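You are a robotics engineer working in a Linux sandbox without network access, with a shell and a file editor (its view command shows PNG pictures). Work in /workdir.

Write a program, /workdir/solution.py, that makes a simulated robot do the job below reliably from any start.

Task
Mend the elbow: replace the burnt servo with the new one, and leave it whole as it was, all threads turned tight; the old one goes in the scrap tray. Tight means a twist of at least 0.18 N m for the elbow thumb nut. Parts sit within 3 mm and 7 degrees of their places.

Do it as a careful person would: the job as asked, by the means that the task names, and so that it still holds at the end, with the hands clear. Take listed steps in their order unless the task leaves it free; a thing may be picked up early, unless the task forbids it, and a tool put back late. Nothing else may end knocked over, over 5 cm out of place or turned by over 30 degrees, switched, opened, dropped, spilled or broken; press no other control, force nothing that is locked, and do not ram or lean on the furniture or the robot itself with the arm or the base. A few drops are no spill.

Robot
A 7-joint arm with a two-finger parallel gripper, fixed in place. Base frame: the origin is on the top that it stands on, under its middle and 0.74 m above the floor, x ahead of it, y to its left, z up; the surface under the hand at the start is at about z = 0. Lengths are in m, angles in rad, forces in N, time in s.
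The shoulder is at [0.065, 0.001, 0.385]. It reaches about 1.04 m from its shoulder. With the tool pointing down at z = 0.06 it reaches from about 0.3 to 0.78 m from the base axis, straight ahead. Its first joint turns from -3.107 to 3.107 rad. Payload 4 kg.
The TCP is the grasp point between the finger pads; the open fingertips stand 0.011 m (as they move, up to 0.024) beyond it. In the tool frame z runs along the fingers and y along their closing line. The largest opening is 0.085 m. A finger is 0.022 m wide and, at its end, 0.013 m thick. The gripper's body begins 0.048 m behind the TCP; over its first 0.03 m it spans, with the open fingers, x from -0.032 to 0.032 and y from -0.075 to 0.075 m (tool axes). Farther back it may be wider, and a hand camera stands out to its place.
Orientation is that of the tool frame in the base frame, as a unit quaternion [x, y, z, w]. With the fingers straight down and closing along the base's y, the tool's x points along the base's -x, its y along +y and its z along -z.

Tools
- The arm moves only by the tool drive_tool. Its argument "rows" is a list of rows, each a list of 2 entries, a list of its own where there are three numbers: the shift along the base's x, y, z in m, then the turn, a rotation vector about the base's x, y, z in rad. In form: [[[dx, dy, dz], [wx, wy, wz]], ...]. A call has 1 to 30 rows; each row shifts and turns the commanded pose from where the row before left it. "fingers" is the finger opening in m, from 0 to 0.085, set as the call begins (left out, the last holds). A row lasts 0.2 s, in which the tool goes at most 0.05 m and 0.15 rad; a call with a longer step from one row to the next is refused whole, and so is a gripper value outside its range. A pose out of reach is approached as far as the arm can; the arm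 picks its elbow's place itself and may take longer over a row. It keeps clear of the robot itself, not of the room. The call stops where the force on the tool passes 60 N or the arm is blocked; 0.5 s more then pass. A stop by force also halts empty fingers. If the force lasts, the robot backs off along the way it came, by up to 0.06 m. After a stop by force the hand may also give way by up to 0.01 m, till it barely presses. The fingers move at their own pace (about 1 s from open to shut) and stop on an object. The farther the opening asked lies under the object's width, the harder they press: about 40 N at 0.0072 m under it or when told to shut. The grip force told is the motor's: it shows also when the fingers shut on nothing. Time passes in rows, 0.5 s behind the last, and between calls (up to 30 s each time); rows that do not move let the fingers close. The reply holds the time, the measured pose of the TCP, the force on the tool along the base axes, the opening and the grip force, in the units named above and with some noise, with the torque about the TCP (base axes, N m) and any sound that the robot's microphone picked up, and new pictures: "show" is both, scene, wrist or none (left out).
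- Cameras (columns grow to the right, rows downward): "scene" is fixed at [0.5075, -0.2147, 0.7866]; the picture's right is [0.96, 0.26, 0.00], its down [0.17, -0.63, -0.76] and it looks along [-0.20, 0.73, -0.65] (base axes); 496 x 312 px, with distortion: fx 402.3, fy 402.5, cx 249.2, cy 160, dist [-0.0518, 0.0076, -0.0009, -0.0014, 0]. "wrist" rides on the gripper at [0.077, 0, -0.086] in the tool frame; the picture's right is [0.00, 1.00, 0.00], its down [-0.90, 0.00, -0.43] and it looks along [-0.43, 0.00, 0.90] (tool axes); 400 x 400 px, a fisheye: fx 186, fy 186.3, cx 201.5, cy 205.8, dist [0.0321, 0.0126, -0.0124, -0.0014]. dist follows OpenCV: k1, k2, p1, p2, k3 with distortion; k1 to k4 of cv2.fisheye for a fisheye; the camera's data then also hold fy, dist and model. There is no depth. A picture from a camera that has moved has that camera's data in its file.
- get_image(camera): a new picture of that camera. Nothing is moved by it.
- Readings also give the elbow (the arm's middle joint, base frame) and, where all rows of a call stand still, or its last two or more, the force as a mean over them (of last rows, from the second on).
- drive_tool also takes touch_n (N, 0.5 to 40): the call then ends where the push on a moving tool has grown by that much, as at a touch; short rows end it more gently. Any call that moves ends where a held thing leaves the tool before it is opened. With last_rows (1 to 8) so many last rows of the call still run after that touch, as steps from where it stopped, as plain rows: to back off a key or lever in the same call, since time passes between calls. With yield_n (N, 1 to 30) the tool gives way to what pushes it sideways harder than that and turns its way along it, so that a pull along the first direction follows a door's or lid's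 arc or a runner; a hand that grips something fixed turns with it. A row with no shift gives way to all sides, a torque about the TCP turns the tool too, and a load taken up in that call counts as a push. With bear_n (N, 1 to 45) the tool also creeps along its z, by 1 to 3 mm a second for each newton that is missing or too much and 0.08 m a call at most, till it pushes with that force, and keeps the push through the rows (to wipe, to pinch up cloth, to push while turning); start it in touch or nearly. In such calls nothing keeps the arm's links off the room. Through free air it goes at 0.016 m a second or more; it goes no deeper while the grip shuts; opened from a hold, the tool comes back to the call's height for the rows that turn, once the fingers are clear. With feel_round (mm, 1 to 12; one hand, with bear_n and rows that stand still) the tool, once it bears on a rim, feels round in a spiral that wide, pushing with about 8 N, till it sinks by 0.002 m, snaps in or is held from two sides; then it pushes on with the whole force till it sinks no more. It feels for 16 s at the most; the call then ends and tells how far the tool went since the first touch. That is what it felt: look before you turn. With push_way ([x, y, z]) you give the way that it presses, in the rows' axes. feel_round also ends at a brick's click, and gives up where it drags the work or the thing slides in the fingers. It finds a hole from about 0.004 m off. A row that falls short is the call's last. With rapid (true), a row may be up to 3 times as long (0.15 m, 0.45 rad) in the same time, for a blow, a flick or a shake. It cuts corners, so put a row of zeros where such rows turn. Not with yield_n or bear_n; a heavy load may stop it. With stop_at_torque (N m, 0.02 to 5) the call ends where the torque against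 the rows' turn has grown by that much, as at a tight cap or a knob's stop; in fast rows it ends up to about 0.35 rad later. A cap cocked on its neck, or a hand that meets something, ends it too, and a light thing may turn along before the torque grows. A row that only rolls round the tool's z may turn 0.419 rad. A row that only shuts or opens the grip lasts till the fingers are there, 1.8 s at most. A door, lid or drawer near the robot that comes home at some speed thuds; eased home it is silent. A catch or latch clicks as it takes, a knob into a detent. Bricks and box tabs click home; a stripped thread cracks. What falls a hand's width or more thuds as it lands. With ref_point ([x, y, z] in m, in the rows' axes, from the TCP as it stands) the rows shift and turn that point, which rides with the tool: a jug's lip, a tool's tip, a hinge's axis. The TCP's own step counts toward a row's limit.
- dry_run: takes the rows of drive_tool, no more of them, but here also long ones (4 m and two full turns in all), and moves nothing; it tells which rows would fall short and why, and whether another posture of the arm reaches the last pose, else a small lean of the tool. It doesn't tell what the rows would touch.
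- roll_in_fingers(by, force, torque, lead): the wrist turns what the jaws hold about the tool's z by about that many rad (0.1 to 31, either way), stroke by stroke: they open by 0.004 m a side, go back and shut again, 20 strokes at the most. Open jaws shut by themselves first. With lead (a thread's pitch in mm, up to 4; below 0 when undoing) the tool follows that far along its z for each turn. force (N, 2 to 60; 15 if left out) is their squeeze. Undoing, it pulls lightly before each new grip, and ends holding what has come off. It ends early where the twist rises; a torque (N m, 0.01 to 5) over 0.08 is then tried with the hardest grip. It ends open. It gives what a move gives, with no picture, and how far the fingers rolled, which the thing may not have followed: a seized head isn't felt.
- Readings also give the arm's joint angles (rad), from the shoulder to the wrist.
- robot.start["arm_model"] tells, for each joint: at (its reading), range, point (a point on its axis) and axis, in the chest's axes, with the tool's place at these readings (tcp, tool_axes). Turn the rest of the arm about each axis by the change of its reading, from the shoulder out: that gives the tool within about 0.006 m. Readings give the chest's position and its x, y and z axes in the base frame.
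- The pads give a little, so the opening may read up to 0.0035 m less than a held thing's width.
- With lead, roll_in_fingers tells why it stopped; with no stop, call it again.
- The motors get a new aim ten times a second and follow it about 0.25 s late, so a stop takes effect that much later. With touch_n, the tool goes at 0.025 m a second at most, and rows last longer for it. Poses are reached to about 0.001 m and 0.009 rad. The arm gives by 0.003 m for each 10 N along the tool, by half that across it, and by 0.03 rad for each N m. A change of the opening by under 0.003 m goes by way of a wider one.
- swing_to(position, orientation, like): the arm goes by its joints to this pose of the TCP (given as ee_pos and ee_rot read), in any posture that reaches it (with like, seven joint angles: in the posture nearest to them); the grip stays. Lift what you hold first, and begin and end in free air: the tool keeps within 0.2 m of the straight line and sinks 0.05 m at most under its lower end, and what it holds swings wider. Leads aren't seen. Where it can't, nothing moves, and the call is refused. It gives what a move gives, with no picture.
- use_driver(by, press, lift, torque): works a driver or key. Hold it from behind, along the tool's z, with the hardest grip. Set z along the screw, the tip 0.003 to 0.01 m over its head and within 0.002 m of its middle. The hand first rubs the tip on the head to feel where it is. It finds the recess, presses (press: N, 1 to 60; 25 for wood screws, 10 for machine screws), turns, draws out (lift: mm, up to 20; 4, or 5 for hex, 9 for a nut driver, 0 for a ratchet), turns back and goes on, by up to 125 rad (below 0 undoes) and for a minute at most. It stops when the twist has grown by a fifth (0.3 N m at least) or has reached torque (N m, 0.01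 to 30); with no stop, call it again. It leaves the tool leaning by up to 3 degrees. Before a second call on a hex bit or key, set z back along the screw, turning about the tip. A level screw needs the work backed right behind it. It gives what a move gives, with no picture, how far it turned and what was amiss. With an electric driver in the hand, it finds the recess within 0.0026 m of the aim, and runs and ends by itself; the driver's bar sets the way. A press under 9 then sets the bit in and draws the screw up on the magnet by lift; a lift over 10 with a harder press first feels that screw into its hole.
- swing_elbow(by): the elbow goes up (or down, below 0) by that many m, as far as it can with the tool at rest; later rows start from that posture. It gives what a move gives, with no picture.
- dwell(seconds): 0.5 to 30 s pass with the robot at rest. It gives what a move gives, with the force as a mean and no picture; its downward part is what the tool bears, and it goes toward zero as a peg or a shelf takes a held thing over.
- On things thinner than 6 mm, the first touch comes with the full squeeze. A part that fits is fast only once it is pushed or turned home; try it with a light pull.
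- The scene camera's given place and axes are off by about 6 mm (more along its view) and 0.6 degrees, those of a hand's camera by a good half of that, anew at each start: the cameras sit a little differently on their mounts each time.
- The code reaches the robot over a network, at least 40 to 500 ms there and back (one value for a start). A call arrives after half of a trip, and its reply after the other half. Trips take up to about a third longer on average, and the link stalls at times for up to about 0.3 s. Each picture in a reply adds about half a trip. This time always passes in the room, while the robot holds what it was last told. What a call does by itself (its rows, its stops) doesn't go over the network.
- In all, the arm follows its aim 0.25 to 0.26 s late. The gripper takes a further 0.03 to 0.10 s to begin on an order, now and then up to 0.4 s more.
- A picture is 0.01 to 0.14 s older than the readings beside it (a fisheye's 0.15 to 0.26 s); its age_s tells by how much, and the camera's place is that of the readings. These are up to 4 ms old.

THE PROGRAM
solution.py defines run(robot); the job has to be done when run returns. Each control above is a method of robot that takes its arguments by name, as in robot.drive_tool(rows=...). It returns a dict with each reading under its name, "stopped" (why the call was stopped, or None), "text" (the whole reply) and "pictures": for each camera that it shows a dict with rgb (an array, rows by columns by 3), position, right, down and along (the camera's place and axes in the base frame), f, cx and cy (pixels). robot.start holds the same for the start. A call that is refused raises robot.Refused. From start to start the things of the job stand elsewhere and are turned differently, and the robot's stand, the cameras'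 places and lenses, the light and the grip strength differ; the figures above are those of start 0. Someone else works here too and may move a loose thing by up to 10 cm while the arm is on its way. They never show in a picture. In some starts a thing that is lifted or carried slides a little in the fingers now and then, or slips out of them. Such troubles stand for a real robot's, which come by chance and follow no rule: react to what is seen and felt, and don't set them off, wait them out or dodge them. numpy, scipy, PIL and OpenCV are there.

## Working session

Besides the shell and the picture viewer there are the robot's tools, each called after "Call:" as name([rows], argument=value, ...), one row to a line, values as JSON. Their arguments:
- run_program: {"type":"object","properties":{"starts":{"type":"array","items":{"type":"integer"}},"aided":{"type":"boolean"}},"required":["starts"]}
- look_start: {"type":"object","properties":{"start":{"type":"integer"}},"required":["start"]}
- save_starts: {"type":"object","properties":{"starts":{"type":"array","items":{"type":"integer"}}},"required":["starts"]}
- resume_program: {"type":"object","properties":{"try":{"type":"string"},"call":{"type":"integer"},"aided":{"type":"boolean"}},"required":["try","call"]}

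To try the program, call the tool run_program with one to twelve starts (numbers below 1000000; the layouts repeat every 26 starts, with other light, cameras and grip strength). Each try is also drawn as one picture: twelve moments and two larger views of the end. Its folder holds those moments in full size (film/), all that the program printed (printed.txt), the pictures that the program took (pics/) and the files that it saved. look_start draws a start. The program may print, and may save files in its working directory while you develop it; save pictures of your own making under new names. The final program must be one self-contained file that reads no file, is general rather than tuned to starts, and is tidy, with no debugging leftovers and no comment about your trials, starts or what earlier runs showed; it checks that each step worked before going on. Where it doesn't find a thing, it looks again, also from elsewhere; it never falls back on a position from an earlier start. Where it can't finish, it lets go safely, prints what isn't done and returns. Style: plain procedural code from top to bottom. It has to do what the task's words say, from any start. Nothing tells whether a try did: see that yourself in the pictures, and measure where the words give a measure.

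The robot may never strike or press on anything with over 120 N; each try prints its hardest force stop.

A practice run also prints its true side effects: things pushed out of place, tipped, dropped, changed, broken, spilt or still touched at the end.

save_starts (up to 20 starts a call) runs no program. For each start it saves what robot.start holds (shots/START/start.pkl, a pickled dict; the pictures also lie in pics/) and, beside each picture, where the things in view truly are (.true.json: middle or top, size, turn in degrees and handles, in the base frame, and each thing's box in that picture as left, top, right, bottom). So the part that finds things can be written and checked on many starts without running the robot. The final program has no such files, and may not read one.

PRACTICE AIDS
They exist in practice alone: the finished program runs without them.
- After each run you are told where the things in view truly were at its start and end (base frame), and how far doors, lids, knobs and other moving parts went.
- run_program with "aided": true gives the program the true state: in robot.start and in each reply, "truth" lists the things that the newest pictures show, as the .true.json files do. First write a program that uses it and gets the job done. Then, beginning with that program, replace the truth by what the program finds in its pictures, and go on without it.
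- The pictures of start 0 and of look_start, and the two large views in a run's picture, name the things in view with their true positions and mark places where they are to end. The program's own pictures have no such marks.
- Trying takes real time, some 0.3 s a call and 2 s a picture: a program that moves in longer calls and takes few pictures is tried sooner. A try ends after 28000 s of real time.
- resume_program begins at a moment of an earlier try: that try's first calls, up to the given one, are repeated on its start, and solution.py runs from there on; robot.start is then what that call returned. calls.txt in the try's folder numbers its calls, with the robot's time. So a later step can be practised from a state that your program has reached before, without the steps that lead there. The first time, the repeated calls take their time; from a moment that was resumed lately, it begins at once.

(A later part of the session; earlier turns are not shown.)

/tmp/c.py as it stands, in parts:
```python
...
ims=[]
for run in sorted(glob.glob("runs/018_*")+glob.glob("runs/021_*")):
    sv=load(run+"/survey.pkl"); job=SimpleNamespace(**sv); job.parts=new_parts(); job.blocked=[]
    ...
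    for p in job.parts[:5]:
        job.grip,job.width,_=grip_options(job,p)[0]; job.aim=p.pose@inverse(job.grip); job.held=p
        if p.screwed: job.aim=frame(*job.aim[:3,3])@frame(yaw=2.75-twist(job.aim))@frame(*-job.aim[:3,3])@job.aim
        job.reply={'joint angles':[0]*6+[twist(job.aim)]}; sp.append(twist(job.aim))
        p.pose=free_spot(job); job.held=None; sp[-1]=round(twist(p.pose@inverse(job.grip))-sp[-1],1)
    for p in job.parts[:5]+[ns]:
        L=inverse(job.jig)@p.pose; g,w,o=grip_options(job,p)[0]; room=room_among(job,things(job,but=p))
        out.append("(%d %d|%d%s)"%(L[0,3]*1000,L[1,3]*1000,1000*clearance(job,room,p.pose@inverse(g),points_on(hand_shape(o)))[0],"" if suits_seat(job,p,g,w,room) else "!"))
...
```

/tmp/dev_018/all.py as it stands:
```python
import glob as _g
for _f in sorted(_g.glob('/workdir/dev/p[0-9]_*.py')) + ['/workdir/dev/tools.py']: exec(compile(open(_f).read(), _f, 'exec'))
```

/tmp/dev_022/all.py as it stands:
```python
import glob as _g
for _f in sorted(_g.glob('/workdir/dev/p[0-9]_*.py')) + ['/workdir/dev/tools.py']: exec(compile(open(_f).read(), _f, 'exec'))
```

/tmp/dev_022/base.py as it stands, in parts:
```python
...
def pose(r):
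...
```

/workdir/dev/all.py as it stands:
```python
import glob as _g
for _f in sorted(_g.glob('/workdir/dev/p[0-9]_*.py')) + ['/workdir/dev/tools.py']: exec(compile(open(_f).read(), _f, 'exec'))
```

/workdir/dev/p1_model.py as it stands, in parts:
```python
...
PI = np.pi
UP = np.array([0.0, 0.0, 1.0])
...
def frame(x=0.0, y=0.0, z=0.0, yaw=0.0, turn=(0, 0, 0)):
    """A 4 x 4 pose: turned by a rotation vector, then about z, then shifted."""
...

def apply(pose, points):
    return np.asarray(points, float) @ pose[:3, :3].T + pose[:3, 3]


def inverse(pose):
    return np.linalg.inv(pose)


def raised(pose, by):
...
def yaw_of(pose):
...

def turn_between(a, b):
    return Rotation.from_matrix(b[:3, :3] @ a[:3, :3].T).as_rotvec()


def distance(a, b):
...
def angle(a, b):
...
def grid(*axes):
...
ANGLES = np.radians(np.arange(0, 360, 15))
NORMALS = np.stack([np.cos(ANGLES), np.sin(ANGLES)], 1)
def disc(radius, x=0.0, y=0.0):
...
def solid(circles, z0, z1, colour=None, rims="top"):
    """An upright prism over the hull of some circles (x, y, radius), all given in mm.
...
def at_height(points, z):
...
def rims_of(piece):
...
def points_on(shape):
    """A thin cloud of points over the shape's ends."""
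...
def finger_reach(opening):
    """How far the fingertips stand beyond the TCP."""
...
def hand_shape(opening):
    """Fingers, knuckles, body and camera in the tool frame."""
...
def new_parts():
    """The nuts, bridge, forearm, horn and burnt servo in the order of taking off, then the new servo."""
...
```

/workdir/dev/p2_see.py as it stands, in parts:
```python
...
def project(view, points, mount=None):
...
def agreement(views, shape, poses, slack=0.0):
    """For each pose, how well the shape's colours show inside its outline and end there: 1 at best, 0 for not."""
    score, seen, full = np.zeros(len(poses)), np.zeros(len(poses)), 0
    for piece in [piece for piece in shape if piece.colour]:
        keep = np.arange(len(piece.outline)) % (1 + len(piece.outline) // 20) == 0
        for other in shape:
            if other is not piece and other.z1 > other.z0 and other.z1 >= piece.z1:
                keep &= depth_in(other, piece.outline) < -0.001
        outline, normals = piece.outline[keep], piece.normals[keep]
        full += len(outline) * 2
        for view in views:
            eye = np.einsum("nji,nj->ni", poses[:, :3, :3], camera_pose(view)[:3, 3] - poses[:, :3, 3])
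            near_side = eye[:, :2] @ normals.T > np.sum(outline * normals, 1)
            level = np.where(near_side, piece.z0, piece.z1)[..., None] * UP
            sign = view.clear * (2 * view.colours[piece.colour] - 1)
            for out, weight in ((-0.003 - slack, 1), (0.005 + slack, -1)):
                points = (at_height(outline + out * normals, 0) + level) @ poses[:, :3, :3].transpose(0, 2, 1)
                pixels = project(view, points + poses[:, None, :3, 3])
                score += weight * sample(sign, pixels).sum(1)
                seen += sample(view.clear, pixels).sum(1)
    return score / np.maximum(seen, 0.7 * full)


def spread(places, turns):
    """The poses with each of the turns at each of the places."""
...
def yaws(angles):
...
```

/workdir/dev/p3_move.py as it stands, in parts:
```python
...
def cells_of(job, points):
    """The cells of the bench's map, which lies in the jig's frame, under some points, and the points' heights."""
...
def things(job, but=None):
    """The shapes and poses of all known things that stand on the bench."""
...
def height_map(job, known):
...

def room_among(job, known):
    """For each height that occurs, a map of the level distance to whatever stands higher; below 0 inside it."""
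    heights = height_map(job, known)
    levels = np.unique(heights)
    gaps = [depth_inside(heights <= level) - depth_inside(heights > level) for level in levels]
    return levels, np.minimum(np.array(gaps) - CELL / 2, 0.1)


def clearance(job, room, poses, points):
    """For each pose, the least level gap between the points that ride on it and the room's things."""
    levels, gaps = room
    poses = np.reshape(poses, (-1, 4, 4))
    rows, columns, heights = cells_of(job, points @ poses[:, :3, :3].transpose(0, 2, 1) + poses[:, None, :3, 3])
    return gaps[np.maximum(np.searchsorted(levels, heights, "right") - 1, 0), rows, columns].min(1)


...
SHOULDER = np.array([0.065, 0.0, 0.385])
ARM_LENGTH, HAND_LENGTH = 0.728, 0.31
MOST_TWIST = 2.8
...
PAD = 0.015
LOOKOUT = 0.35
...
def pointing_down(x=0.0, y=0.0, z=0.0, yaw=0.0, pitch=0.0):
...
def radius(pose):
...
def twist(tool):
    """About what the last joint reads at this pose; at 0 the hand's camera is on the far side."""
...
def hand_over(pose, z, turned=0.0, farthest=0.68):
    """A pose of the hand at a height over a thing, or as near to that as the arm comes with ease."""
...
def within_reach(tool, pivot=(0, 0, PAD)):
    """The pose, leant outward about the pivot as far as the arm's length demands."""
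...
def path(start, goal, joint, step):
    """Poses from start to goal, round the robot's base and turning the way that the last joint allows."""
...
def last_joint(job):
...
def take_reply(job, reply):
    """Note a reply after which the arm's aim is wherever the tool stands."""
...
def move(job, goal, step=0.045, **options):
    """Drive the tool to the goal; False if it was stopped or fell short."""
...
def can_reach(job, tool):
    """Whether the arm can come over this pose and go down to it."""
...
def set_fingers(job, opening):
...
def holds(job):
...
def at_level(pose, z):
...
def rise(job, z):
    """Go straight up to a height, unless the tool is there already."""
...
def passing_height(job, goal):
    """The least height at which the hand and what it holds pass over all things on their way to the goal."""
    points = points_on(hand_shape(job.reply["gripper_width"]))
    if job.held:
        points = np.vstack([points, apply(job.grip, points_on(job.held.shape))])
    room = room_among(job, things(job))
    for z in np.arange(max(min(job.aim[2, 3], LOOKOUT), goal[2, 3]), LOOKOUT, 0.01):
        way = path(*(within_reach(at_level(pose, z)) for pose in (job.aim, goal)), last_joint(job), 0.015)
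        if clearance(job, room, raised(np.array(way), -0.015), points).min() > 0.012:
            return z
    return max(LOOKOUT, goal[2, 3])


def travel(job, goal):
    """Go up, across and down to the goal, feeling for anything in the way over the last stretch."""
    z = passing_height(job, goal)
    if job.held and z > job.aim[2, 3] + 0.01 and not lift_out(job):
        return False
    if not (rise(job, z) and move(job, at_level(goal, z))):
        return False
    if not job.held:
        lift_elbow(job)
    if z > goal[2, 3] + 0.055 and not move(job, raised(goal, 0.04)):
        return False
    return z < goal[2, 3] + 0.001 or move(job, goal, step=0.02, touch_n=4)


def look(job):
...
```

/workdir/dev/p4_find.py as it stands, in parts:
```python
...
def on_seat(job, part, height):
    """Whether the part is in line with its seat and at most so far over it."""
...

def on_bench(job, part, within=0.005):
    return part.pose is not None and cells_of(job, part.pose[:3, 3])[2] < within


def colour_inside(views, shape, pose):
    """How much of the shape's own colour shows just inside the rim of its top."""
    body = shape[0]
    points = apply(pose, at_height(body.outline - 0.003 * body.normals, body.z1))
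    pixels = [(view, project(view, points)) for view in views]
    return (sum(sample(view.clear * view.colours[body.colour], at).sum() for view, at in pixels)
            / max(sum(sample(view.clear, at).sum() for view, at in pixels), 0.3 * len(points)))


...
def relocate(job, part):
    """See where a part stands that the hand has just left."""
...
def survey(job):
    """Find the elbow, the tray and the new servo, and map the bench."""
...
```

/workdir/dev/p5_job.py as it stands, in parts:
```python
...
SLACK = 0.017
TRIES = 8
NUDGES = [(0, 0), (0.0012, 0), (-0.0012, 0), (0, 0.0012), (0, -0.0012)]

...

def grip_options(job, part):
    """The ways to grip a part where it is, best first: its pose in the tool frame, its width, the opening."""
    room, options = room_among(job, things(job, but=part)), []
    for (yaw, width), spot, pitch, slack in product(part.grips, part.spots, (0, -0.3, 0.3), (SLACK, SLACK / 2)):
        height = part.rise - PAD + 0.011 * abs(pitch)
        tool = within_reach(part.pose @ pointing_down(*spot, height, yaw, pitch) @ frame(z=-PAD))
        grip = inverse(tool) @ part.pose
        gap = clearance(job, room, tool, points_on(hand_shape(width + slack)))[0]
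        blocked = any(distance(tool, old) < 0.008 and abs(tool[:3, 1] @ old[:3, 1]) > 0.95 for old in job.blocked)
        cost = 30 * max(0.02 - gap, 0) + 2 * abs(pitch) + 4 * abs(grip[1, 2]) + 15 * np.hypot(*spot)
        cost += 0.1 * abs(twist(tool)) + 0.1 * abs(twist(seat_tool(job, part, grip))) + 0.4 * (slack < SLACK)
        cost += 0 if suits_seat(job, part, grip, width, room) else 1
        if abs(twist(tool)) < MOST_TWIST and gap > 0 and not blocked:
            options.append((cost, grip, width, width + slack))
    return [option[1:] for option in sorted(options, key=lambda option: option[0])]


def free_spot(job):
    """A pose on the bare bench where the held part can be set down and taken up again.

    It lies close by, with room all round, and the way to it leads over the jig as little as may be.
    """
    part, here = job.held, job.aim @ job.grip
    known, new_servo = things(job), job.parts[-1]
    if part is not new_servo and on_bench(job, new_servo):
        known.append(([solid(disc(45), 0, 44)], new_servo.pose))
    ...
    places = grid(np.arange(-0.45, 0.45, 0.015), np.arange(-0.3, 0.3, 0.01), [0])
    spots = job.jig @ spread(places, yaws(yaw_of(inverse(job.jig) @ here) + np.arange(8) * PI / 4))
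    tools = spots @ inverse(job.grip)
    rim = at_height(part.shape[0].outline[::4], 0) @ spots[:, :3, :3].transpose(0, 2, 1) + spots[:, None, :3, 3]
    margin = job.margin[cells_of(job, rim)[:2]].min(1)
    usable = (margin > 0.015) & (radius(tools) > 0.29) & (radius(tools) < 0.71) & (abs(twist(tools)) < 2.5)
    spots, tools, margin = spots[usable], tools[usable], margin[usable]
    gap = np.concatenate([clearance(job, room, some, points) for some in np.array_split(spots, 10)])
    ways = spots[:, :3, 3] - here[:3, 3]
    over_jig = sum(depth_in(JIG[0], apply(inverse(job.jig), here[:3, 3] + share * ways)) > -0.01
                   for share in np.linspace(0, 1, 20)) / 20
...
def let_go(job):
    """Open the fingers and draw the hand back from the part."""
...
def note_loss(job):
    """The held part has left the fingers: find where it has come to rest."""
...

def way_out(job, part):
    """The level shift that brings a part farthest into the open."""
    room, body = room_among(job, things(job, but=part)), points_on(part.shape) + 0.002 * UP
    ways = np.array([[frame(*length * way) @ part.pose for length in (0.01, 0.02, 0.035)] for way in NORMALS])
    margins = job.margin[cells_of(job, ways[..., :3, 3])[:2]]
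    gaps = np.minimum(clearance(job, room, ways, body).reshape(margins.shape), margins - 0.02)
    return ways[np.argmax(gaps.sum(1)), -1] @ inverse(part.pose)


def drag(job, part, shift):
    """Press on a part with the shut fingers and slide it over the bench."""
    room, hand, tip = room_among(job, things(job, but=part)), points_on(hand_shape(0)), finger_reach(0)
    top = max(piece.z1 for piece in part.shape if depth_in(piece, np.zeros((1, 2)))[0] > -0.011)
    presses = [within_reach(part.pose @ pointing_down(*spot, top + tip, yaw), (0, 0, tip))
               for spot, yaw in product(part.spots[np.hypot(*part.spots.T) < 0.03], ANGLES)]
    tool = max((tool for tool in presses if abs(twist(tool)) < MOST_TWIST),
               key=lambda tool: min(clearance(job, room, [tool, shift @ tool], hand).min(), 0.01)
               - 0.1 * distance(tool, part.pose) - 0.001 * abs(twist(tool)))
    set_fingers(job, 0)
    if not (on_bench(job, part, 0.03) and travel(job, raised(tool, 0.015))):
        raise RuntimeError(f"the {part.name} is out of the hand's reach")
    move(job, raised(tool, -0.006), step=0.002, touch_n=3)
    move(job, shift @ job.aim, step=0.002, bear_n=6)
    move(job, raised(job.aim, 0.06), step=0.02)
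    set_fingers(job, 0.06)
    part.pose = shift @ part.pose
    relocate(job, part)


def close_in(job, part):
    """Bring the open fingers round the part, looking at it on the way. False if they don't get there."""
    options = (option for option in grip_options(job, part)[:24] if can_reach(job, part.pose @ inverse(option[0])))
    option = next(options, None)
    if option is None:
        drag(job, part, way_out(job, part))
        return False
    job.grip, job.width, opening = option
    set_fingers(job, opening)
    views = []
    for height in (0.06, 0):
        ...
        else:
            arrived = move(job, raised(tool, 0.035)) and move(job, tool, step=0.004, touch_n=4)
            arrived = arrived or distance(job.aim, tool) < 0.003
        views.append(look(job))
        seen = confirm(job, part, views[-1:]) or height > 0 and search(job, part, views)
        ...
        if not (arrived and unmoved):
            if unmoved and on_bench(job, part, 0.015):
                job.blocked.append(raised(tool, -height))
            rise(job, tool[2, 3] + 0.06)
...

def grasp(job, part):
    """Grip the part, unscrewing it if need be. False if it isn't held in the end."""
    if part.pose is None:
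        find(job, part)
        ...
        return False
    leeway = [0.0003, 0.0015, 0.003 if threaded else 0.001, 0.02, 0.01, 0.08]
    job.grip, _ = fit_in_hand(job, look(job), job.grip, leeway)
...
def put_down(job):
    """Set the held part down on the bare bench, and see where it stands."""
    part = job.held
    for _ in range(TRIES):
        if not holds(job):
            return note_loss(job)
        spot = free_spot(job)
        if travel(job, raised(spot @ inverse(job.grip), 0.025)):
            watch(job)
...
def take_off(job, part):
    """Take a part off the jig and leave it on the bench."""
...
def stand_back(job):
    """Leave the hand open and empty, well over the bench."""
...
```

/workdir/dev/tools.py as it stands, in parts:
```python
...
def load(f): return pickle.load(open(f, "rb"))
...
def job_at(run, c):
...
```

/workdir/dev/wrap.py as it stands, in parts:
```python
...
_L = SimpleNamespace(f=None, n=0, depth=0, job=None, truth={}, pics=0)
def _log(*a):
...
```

View /workdir/pics/t.png

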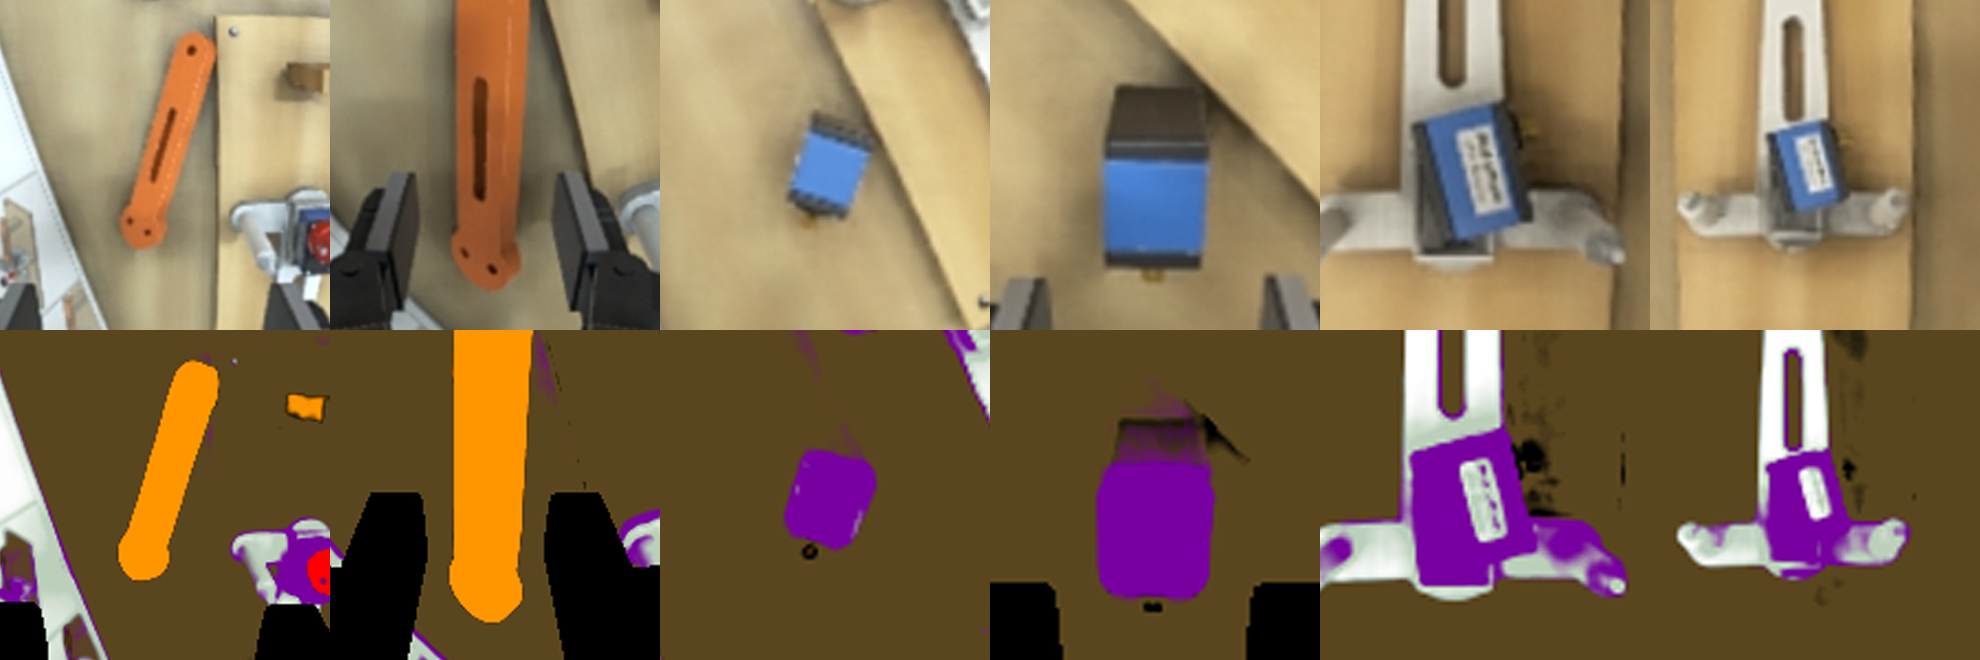

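```bash
cd /workdir && cat > /tmp/e.py <<'E'
exec(open('dev/all.py').read())
run="023_start130"
c=max(int(f[-7:-4]) for f in glob.glob(f"runs/{run}/c*.pkl") if int(f[-7:-4])<148)
job,r,v=job_at(run,c); part=job.parts[-1]
room=room_among(job,things(job,but=part))
for (yaw,width),pitch in product(part.grips,(0,-.3,.3)):
    tool=within_reach(part.pose@pointing_down(0,0,part.rise-PAD+.011*abs(pitch),yaw,pitch)@frame(z=-PAD))
    print(round(yaw,2),width,pitch,"twist %.2f"%twist(tool),"r %.3f"%radius(tool),[round(1000*clearance(job,room,tool,points_on([p]))[0]) for p in hand_shape(width+SLACK)])
H=height_map(job,things(job)); im=np.dstack([np.clip(H/0.3,0,1)*255,(job.margin>0)*80,(H>0)*150]).transpose(1,0,2)[::-1]
im=cv2.resize(im[40:280,60:300].astype(np.uint8),(600,600),interpolation=0)
a=cv2.resize(load(f"runs/{run}/c003.pkl")["pictures"]["scene"]["rgb"],(954,600))
cv2.imwrite("pics/t.png",np.hstack([im,a])[...,::-1])
print(inverse(job.jig)[:3,3])
E
python3 /tmp/e.py; sed -n '/> put_on new servo/,$p' runs/023_start130/log.txt | head -5 | cut -c1-100
```

```text
1.57 0.045 0 twist 1.12 r 0.269 [53, 62, 41, 55, 43, 61, 51, 67, 28, -35]
1.57 0.045 -0.3 twist 1.11 r 0.271 [41, 52, 18, 30, 26, 42, 33, 50, 9, -63]
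1.57 0.045 0.3 twist 1.14 r 0.267 [55, 63, 54, 69, 58, 76, 58, 75, 48, 8]
-1.57 0.045 0 twist -2.02 r 0.269 [63, 53, 55, 41, 60, 42, 69, 52, 28, 100]
-1.57 0.045 -0.3 twist -2.00 r 0.267 [63, 53, 69, 55, 75, 58, 76, 59, 48, 100]
-1.57 0.045 0.3 twist -2.03 r 0.271 [51, 41, 31, 18, 44, 27, 48, 33, 9, 82]
0 0.024399999999999998 0 twist -0.45 r 0.269 [34, 27, 11, 90, -9, 100, 6, 100, 1, 53]
0 0.024399999999999998 -0.3 twist -0.44 r 0.273 [34, 29, 14, 93, -6, 100, 7, 100, 4, 58]
0 0.024399999999999998 0.3 twist -0.45 r 0.265 [33, 42, 9, 86, -9, 100, 4, 100, 1, 53]
3.14 0.024399999999999998 0 twist 2.69 r 0.269 [27, 34, 89, 11, 100, -9, 100, 6, 1, 34]
3.14 0.024399999999999998 -0.3 twist 2.69 r 0.265 [44, 34, 86, 9, 100, -9, 100, 4, 1, 25]
3.14 0.024399999999999998 0.3 twist 2.70 r 0.273 [30, 35, 92, 14, 100, -6, 100, 8, 4, 46]
> put_on new servo
  > grasp new servo
    #148 dry would fall short: row 3 (row 3: the arm would meet the robot's body; short by 0.04 m an
    #149 dry would fall short: row 3 (row 3: the arm would meet the robot's body; short by 0.04 m an
    #150 dry would fall short: row 4 (row 4: the arm would meet the robot's body; short by 0.052 m aTraceback (most recent call last):
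  File "/tmp/e.py", line 11, in <module>
    a=cv2.resize(load(f"runs/{run}/c003.pkl")["pictures"]["scene"]["rgb"],(954,600))
                 ~~~~^^^^^^^^^^^^^^^^^^^^^^^^
  File "/workdir/dev/tools.py", line 3, in load
    def load(f): return pickle.load(open(f, "rb"))
                                    ~~~~^^^^^^^^^
FileNotFoundError: [Errno 2] No such file or directory: 'runs/023_start130/c003.pkl'
```

View /workdir/pics/t.png

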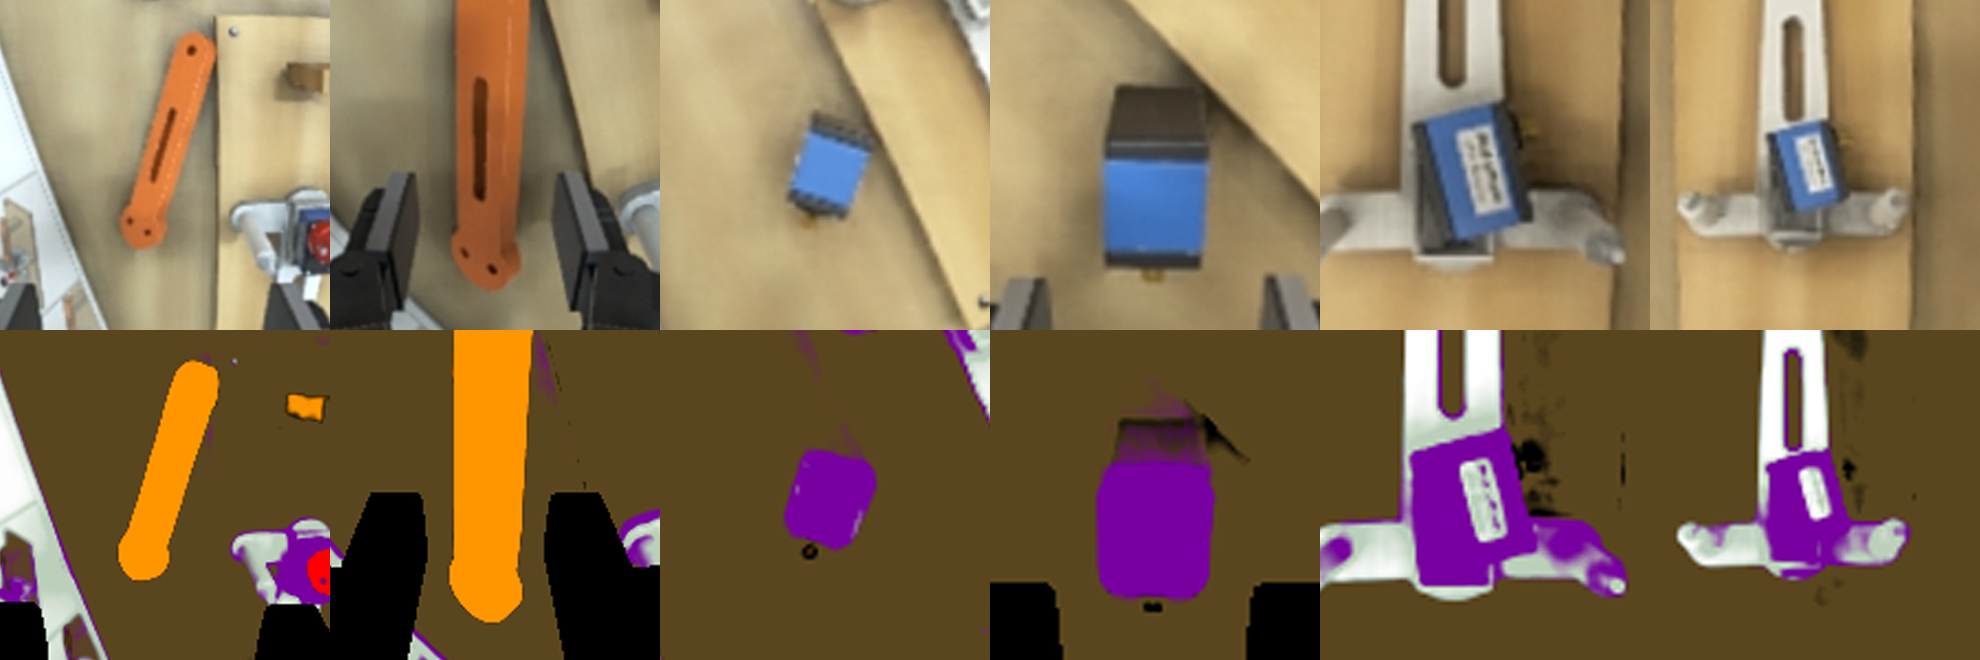

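```bash
cd /workdir && cp -r dev /tmp/dev_023 && python3 - <<'E'
def rep(s,a,b,n=1):
    assert s.count(a)==n,(a,s.count(a)); return s.replace(a,b)
def between(s,a,b,new):
    i=s.index(a); j=s.index(b,i); return s[:i]+new+s[j:]

s=open('dev/p1_model.py').read()
s=rep(s,'''def apply(pose, points):
    return np.asarray(points, float) @ pose[:3, :3].T + pose[:3, 3]
''','''def apply(pose, points):
    return np.asarray(points, float) @ pose[:3, :3].T + pose[:3, 3]


def apply_each(poses, points):
    return points @ poses[:, :3, :3].transpose(0, 2, 1) + poses[:, None, :3, 3]
''')
s=rep(s,'''def turn_between(a, b):''','''def tilt(pose):
    return np.arccos(np.clip(pose[..., 2, 2], -1, 1))


def turned_about(point, turn):
    return frame(*point, turn=turn) @ frame(*-np.asarray(point))


def turn_between(a, b):''')
s=rep(s,'''JIG = [
''','''WRIST = [solid(disc(50), z - 60, z) for z in (-150, -270)]
JIG = [
''')
open('dev/p1_model.py','w').write(s)

s=open('dev/p2_see.py').read()
s=between(s,'''            near_side = eye''','''                score += weight''','''            outward = (eye[:, :2] @ normals.T - np.sum(outline * normals, 1))[..., None]
            middle, half = (piece.z1 + piece.z0) / 2, (piece.z1 - piece.z0) / 2
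            over = eye[:, 2, None, None] - middle
            end = -np.sign(outward * over)
            rim = at_height(outline, middle) + end * half * UP
            away = (abs(over) * at_height(normals, 0) + end * abs(outward) * UP) / np.hypot(over, outward)
            sign = view.clear * (2 * view.colours[piece.colour] - 1)
            for out, weight in ((-0.003 - slack, 1), (0.005 + slack, -1)):
                pixels = project(view, apply_each(poses, rim + out * away))
''')
open('dev/p2_see.py','w').write(s)

s=open('dev/p3_move.py').read()
s=rep(s,'''    poses = np.reshape(poses, (-1, 4, 4))
    rows, columns, heights = cells_of(job, points @ poses[:, :3, :3].transpose(0, 2, 1) + poses[:, None, :3, 3])
''','''    rows, columns, heights = cells_of(job, apply_each(np.reshape(poses, (-1, 4, 4)), points))
''')
s=rep(s,'''def room_among(job, known):''','''def sinking(job, heights, poses, points):
    """For each pose, how far it has to rise till none of its points is under the heights of a map."""
    rows, columns, z = cells_of(job, apply_each(poses, points))
    return np.max(heights[rows, columns] - z, 1)


def room_among(job, known):''')
s=between(s,'''    room = room_among(job, things(job))
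    for z in np.arange(max(min''','''def travel''','''    heights = cv2.dilate(height_map(job, things(job)), cv2.getStructuringElement(cv2.MORPH_ELLIPSE, (11, 11)))
    z = max(min(job.aim[2, 3], LOOKOUT), goal[2, 3])
    for _ in range(2):
        way = path(*(within_reach(at_level(pose, z)) for pose in (job.aim, goal)), last_joint(job), 0.015)
        z += max(sinking(job, heights, np.array(way), points).max() + 0.018, 0)
    return max(min(z, LOOKOUT), goal[2, 3])


''')
open('dev/p3_move.py','w').write(s)

s=open('dev/p5_job.py').read()
s=rep(s,'''        if abs(twist(tool)) < MOST_TWIST and gap > 0 and not blocked:
''','''        if abs(twist(tool)) < MOST_TWIST and gap > -0.015 and fits_round(job, room, tool, width + slack):
''')
s=rep(s,'''        blocked = any(distance(tool, old) < 0.008 and abs(tool[:3, 1] @ old[:3, 1]) > 0.95 for old in job.blocked)
''','')
s=rep(s,'''def grip_options(job, part):
    """The ways to grip a part where it is, best first: its pose in the tool frame, its width, the opening."""
''','''def fits_round(job, room, tool, opening):
    """Whether the open fingers have room at this pose, and haven't been stopped on the way to it before."""
    blocked = any(distance(tool, old) < 0.008 and abs(tool[:3, 1] @ old[:3, 1]) > 0.95 for old in job.blocked)
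    return not blocked and clearance(job, room, tool, points_on(hand_shape(opening)[:2]))[0] > 0


def upright_grips(job, part):
    """The ways to grip a part where it stands: a cost, its pose in the tool frame, its width, the opening."""
''')
s=rep(s,'''    return [option[1:] for option in sorted(options, key=lambda option: option[0])]
''','''    return options


def best_lean(part, grip, hand):
    """The lean of the tool that sets a part, held so, down as nearly upright as the bench leaves the hand room for."""
    ups = LEANS[:, 2, :3].T
    drop = np.min(apply(grip, points_on(part.shape)) @ ups, 0) - np.min(hand @ ups, 0)
    cost = tilt(LEANS @ grip) + 0.15 * (PI - tilt(LEANS)) + 30 * np.maximum(drop, 0) + 9 * (drop > 0.01)
    return LEANS[np.argmin(cost)], cost.min()


def fallen_grips(job, part):
    """The ways to grip a part that has fallen over; those that let the hand turn it farthest up cost least."""
    room, body, options = room_among(job, things(job, but=part)), part.shape[0], []
    skin = np.vstack([at_height(piece.outline, z) for piece in part.shape if piece.colour
                      for z in np.linspace(piece.z0, piece.z1, 9)])
    floor = apply(part.pose, points_on(part.shape))[:, 2].min()
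    ways = [part.pose[:3, :3] @ way for way in (UP, -UP, *(frame(yaw=yaw)[:3, 1] for yaw, _ in part.grips))]
    for way, spot in product([way for way in ways if abs(way[2]) < 0.72], part.spots):
        upright = pointing_down(*apply(part.pose, [*spot, (body.z0 + body.z1) / 2]), np.arctan2(-way[0], way[1]))
        x, y, _ = apply(inverse(upright) @ part.pose, skin).T
        width = 2 * np.max(abs(y[abs(x) < 0.015]))
        fingers, hand = points_on(hand_shape(width)[:2]), points_on(hand_shape(width + SLACK) + WRIST)
        for pitch, lift in product(np.linspace(-1, 1, 11), (0, 0.006, 0.012)):
            tool = upright @ frame(turn=(0, pitch, 0)) @ frame(z=-PAD)
            tool = raised(tool, lift + max(floor + 0.003 - apply(tool, np.vstack([fingers, hand]))[:, 2].min(), 0))
            grip = inverse(tool) @ part.pose
            x, y, z = apply(grip, skin).T
            between = y[(abs(x) < 0.009) & (z < finger_reach(width) - 0.002)]
            gap = clearance(job, room, tool, hand)[0]
            if (len(between) > 5 and np.ptp(between) > width - 0.002 and gap > 0 and abs(twist(tool)) < 2.3
                    and angle(within_reach(tool), tool) < 0.01 and fits_round(job, room, tool, width + SLACK)):
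                cost = best_lean(part, grip, hand)[1] + 0.1 * abs(pitch) + 0.3 * abs(way[2]) + 0.05 * abs(twist(tool))
                cost += 20 * max(0.01 - gap, 0) + 2 * np.hypot(*spot) + 10 * lift
                options.append((cost, grip, width, width + SLACK))
    return options
''')
s=rep(s,'''NUDGES = [''','''LEANS = np.array([frame(turn=(roll, 0, 0)) @ pointing_down(pitch=pitch)
                  for roll, pitch in grid(np.linspace(-0.7, 0.7, 15), np.linspace(-1.2, 1.2, 25))])
NUDGES = [''')
s=between(s,"def free_spot(job)","    ways = spots[:, :3, 3] - here",'''def free_spot(job, posture, extra):
    """A pose on the bare bench where the held part can be set down in a posture, with room for some extra points.

    It lies close by, with room all round, and the way to it leads over the jig as little as may be.
    """
    part, here = job.held, job.aim @ job.grip
    known, new_servo = things(job), job.parts[-1]
    if part is not new_servo and on_bench(job, new_servo):
        known.append(([solid(disc(45), 0, 44)], new_servo.pose))
    room = room_among(job, known)
    hand = apply(inverse(job.grip), points_on(hand_shape(job.width + SLACK)))
    points = np.vstack([points_on(part.shape), hand, extra])
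    places = grid(np.arange(-0.45, 0.45, 0.015), np.arange(-0.3, 0.3, 0.01), [0])
    first = yaw_of(job.aim) - yaw_of(job.jig @ posture @ inverse(job.grip))
    spots = job.jig @ spread(places, yaws(first + np.arange(8) * PI / 4) @ posture)
    tools = spots @ inverse(job.grip)
    wrists = np.linalg.norm(apply_each(tools, np.array([[0, 0, -HAND_LENGTH]]))[:, 0] - SHOULDER, axis=1)
    usable = (radius(tools) > 0.29) & (wrists < ARM_LENGTH - 0.02) & (abs(twist(tools)) < 2.5)
    spots, tools = spots[usable], tools[usable]
    lowest = points[apply(posture, points)[:, 2] < 0.016]
    margin = job.margin[cells_of(job, apply_each(spots, lowest[::3]))[:2]].min(1)
    spots, tools, margin = spots[margin > 0.01], tools[margin > 0.01], margin[margin > 0.01]
    gap = np.concatenate([clearance(job, room, some, points) for some in np.array_split(spots, 10)])
''')
s=rep(s,'''        spot = free_spot(job)
''','''        spot = free_spot(job, np.eye(4), next_grip)
''')
s=rep(s,'''    """Set the held part down on the bare bench, and see where it stands."""
    part = job.held
''','''    """Set the held part down on the bare bench, and see where it stands."""
    part, (yaw, width) = job.held, job.held.grips[0]
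    tool = inverse(job.grip) if part.screwed else pointing_down(z=part.rise, yaw=yaw)
    next_grip = apply(tool, points_on(hand_shape(width + SLACK)[:-1]))
''')
s=rep(s,'''    options = (option for option in grip_options(job, part)[:24] if can_reach(job, part.pose @ inverse(option[0])))
    option = next(options, None)
''','''    options = (fallen_grips if has_fallen(part) else upright_grips)(job, part)
    options = sorted(options, key=lambda option: option[0])[:40]
    option = next((option for option in options if can_reach(job, part.pose @ inverse(option[1]))), None)
''')
s=rep(s,"    job.grip, job.width, opening = option\n","    _, job.grip, job.width, opening = option\n")
s=rep(s,'''            arrived = move(job, raised(tool, 0.035)) and move(job, tool, step=0.004, touch_n=4)
            arrived = arrived or distance(job.aim, tool) < 0.003
''','''            arrived = move(job, tool, step=0.004, touch_n=4) or distance(job.aim, tool) < 0.003
''')
s=rep(s,"            if unmoved and on_bench(job, part, 0.015):\n","            if unmoved and not on_seat(job, part, part.lead):\n")
s=rep(s,'''def grasp(job, part):
    """Grip the part, unscrewing it if need be. False if it isn't held in the end."""
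''','''def stand_up(job):
    """Set the held part down as nearly upright as the hand can turn it, and see how it comes to rest."""
    part, body = job.held, points_on(job.held.shape)
    hand = apply(inverse(job.grip), points_on(hand_shape(job.width + SLACK) + WRIST))
    posture = at_level(best_lean(part, job.grip, apply(job.grip, hand))[0] @ job.grip, 0)
    posture[:3, 3] = 0, 0, 0.002 - apply(posture, np.vstack([body, hand]))[:, 2].min()
    foot = min(apply(posture, body), key=lambda point: point[2])
    axis = np.cross(posture[:3, 2], UP)
    toppled = inverse(posture) @ turned_about(foot, axis / max(np.linalg.norm(axis), 1e-6) * tilt(posture)) @ posture
    tool = free_spot(job, posture, np.vstack([hand, apply(toppled, body)])) @ inverse(job.grip)
    if travel(job, raised(tool, 0.02)):
        move(job, tool, step=0.002, touch_n=2.5)
    if not holds(job):
        return note_loss(job)
    if distance(job.aim, tool) > 0.02:
        raise RuntimeError(f"the {part.name} can't be stood up")
    let_go(job)
    part.pose = part.pose @ toppled
    find(job, part)


def grasp(job, part):
    """Grip the part, unscrewing it if need be; stand it up instead if it has fallen over. True if it is held."""
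''')
s=rep(s,'''    leeway = [0.0003, 0.0015, 0.003 if''','''    if has_fallen(part):
        stand_up(job)
        return False
    leeway = [0.0003, 0.0015, 0.003 if''')
s=between(s,"def way_out(job","def close_in",'''def way_out(job, part):
    """The level shift that brings a part farthest into the open."""
    room, body = room_among(job, things(job, but=part)), points_on(part.shape) + 0.002 * UP
    ways = np.array([[frame(*length * way) @ part.pose for length in (0.01, 0.02, 0.035)] for way in NORMALS])
    margins = np.minimum(job.margin[cells_of(job, ways[..., :3, 3])[:2]] - 0.02, radius(ways) - 0.3)
    gaps = np.minimum(clearance(job, room, ways, body).reshape(margins.shape), margins)
    return ways[np.argmax(gaps.sum(1)), -1] @ inverse(part.pose)


def drag(job, part, shift):
    """Press on a part with the shut fingers and slide it over the bench."""
    room, hand, tip = room_among(job, things(job, but=part)), points_on(hand_shape(0)), finger_reach(0)
    body, presses = apply(part.pose, np.vstack([rims_of(piece) for piece in part.shape])), []
    for spot, yaw in product(part.spots[np.hypot(*part.spots.T) < 0.03], ANGLES):
        place = apply(part.pose, [*spot, part.shape[0].z1 / 2])[:2]
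        top = body[np.linalg.norm(body[:, :2] - place, axis=1) < 0.024, 2].max()
        tool = within_reach(pointing_down(*place, top + tip, yaw), (0, 0, tip))
        gap = clearance(job, room, [tool, shift @ tool], hand).min()
        if abs(twist(tool)) < MOST_TWIST and gap > 0:
            presses.append((max(0.01 - gap, 0) + 0.1 * np.hypot(*spot) + top + 0.001 * abs(twist(tool)), tool))
    presses.sort(key=lambda press: press[0])
    tool = next((tool for _, tool in presses if can_reach(job, tool)), None)
    set_fingers(job, 0)
    if tool is None or on_seat(job, part, part.lead) or not travel(job, raised(tool, 0.015)):
        raise RuntimeError(f"the {part.name} is out of the hand's reach")
    move(job, raised(tool, -0.008), step=0.002, touch_n=3)
    move(job, shift @ job.aim, step=0.002, bear_n=6)
    move(job, raised(job.aim, 0.06), step=0.02)
    set_fingers(job, 0.06)
    part.pose = shift @ part.pose
    relocate(job, part)


''')
s=rep(s,"TRIES = 8","TRIES = 12")
open('dev/p5_job.py','w').write(s)

s=open('dev/p4_find.py').read()
s=between(s,"def on_bench","def colour_inside",'''def has_fallen(part):
    return tilt(part.pose) > 0.1


def on_bench(job, part):
    return part.pose is not None and not has_fallen(part) and cells_of(job, part.pose[:3, 3])[2] < 0.005


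''')
open('dev/p4_find.py','w').write(s)
E
cat > dev/extra.py <<'E'
# data collection: tip parts on purpose and photograph them
_best_lean = best_lean
_WANT = [None]
def best_lean(part, grip, hand):
    if _WANT[0] is None: return _best_lean(part, grip, hand)
    ups = LEANS[:, 2, :3].T
    drop = np.min(apply(grip, points_on(part.shape)) @ ups, 0) - np.min(hand @ ups, 0)
    cost = np.arccos(np.clip((LEANS @ grip)[:, 2, :3] @ _WANT[0], -1, 1)) + 0.15 * (PI - tilt(LEANS)) + 5 * np.maximum(drop, 0) + 9 * (drop > _WANT[1])
    return LEANS[np.argmin(cost)], cost.min()
def tip(job, part, want, drop=0.01):
    global has_fallen, find
    keep = has_fallen, find
    _WANT[:] = [np.array(want, float) / np.linalg.norm(want), drop]
    has_fallen = lambda p: p is part or keep[0](p)
    find = lambda job, p: None
    try:
        for _ in range(3):
            was = part.pose.copy(); grasp(job, part)
            if angle(was, part.pose) > 0.001 and distance(was, part.pose) > 0.001: break
    finally:
        has_fallen, find = keep; _WANT[0] = None
def photograph(job, part):
    rise(job, 0.16); set_fingers(job, 0.085)
    travel(job, hand_over(part.pose, 0.25)); look(job)
    key = "nut" if part.screwed else part.name
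    t = min([t for t in _L.truth if key in t["name"] and "centre" in t], key=lambda t: np.linalg.norm(np.array(t["centre"]) - part.pose[:3, 3]))
    _log("PHOTO", part.name, _L.n, t)
    c = frame(*t["centre"])
    for turned in (-2.1, 0, 2.1):
        tool = hand_over(c, 0.14, turned, farthest=0.72)
        if travel(job, tool @ frame(0.04)): look(job)
    _log("PHOTOEND", _L.n)
    part.pose = frame(*t["centre"][:2], 0, np.radians(t["yaw"]))
def run(robot):
    job = SimpleNamespace(robot=robot, parts=new_parts(), mount=np.zeros(6), jig=None, tray=None, held=None, blocked=[])
    take_reply(job, robot.start)
    survey(job)
    *nuts, bridge, forearm, horn, burnt_servo, new_servo = job.parts
    rng = np.random.default_rng(int(abs(job.jig[0, 3]) * 1e7))
    def go(part, want, drop):
        try:
            _log("TIP", part.name, want, drop); tip(job, part, want, drop); photograph(job, part)
        except RuntimeError as e:
            _log("FAILED", e); stand_back(job)
    wants = [(0, 0, -1), (0, 1, 0), (1, 0, 0)]
    go(new_servo, wants[rng.integers(3)], 0.04)
    for part in (*nuts, bridge, forearm, horn, burnt_servo):
        take_off(job, part)
        go(part, wants[0] if rng.random() < 0.7 else wants[1], 0.01 if part is nuts[0] else 0.06)
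    stand_back(job)
E
sed -i 's/"drag", /"drag", "stand_up", /' dev/wrap.py; dev/build.sh dev dev/extra.py
python3 - <<'E'
s=open('/tmp/c.py').read()
s=s.replace("job.grip,job.width,_=grip_options(job,p)[0]","_,job.grip,job.width,_=min(upright_grips(job,p),key=lambda o:o[0])").replace("g,w,o=grip_options(job,p)[0]","_,g,w,o=min(upright_grips(job,p),key=lambda o:o[0])")
s=s.replace("p.pose=free_spot(job);","p.pose=free_spot(job,np.eye(4),apply(inverse(job.grip),points_on(hand_shape(job.width+SLACK)[:-1])));")
s=s.replace('glob.glob("runs/018_*")+glob.glob("runs/021_*"))','glob.glob("runs/018_*")+glob.glob("runs/021_*"))[::2]')
open('/tmp/c.py','w').write(s)
E
python3 /tmp/c.py
```

```text
1539 solution.py
start0 True [-1.6 -0.2  0.9] 11.3s (105 -129|23) (225 170|25) (255 -39|49) (-59 -139|33) (180 110|33) (-197 42|27) -0.6 -0.8 0.1 0.3 -0.1 20s
start15 True [ 0.4 -0.  -1.1] 11.0s (30 -139|43) (315 200|17) (195 130|33) (255 -19|39) (60 130|33) (-385 -11|98) -0.7 -0.4 0.4 -0.1 -1.1 19s
start18 True [-0.7  0.4 -0.3] 8.4s (30 -129|23) (30 150|19) (120 150|26) (270 -109|46) (120 -119|18) (184 -19|1) -0.9 -0.6 -0.5 -0.2 -1.0 18s
start105 True [-1.8  2.  -0.1] 8.6s (-74 -119|18) (90 130|18) (165 140|31) (195 -119|40) (-59 130|33) (-221 -58|100) -0.6 -1.8 0.4 0.1 -1.0 21s
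start108 True [1.1 0.6 0.3] 5.8s (60 -139|38) (90 110|9) (0 150|26) (210 140|33) (-29 -129|36) (-186 -115|100) -0.7 -1.0 0.4 -0.3 -0.5 20s
start113 True [-2.4 -1.  -0.6] 11.2s (-74 -119|18) (75 -129|26) (225 -69|38) (-224 -119|49) (0 -119|26) (-211 43|81) -0.6 -0.5 -0.0 0.6 -0.6 20s
start116 True [-1.8 -0.4 -1.5] 10.3s (-74 -119|18) (165 120|17) (270 220|34) (195 -119|40) (60 130|33) (-259 -33|100) -0.6 -1.8 0.3 0.1 -1.1 20s
start124 True [ 0.8 -1.2  0.5] 7.1s (-59 -129|23) (-59 120|13) (0 140|16) (255 -69|53) (30 -129|36) (-238 -70|100) -0.6 -0.9 0.5 0.0 -0.6 20s
start127 True [-2.1  1.2  0.3] 5.6s (-59 -129|23) (-14 160|26) (75 160|38) (255 -39|33) (30 -129|36) (-211 -93|100) -0.5 -0.3 0.4 -0.0 -0.5 19s
```

```bash
cd /workdir && ls dev runs | head -80 && wc -l dev/*.py
```

```text
dev:
all.py
base.py
build.sh
cal0.py
dims.py
dims2.py
extra.py
ins.py
m6.npy
m6b.npy
mkresume.py
mounts.pkl
odd.py
p1_model.py
p2_see.py
p3_move.py
p4_find.py
p5_job.py
survey.py
tmpview.py
tools.py
vis.py
wrap.py
x1.py
x2.py

runs:
002_start1
004_start6
005_start6
006_start6
007_start6
008_start6
009_start6
010_start6
011_start6
012_start0
012_start14
012_start15
012_start17
012_start2
012_start5
013_start11
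013_start13
013_start16
013_start18
013_start21
013_start24
013_start26
013_start8
014_start5
014_start6
015_start6
016_start6
017_start6
018_start0
018_start14
018_start15
018_start16
018_start18
018_start24
019_start16
020_start16
021_start105
021_start107
021_start108
021_start111
021_start113
021_start114
021_start116
021_start123
021_start124
021_start126
021_start127
021_start129
022_start105
022_start108
023_start130
023_start131
     2 dev/all.py
    70 dev/base.py
    28 dev/cal0.py
    47 dev/dims.py
    44 dev/dims2.py
    50 dev/extra.py
    15 dev/ins.py
    23 dev/mkresume.py
    22 dev/odd.py
   224 dev/p1_model.py
   263 dev/p2_see.py
   250 dev/p3_move.py
   206 dev/p4_find.py
   478 dev/p5_job.py
   185 dev/survey.py
    15 dev/tmpview.py
    63 dev/tools.py
    39 dev/vis.py
    68 dev/wrap.py
    21 dev/x1.py
    21 dev/x2.py
  2134 total
```

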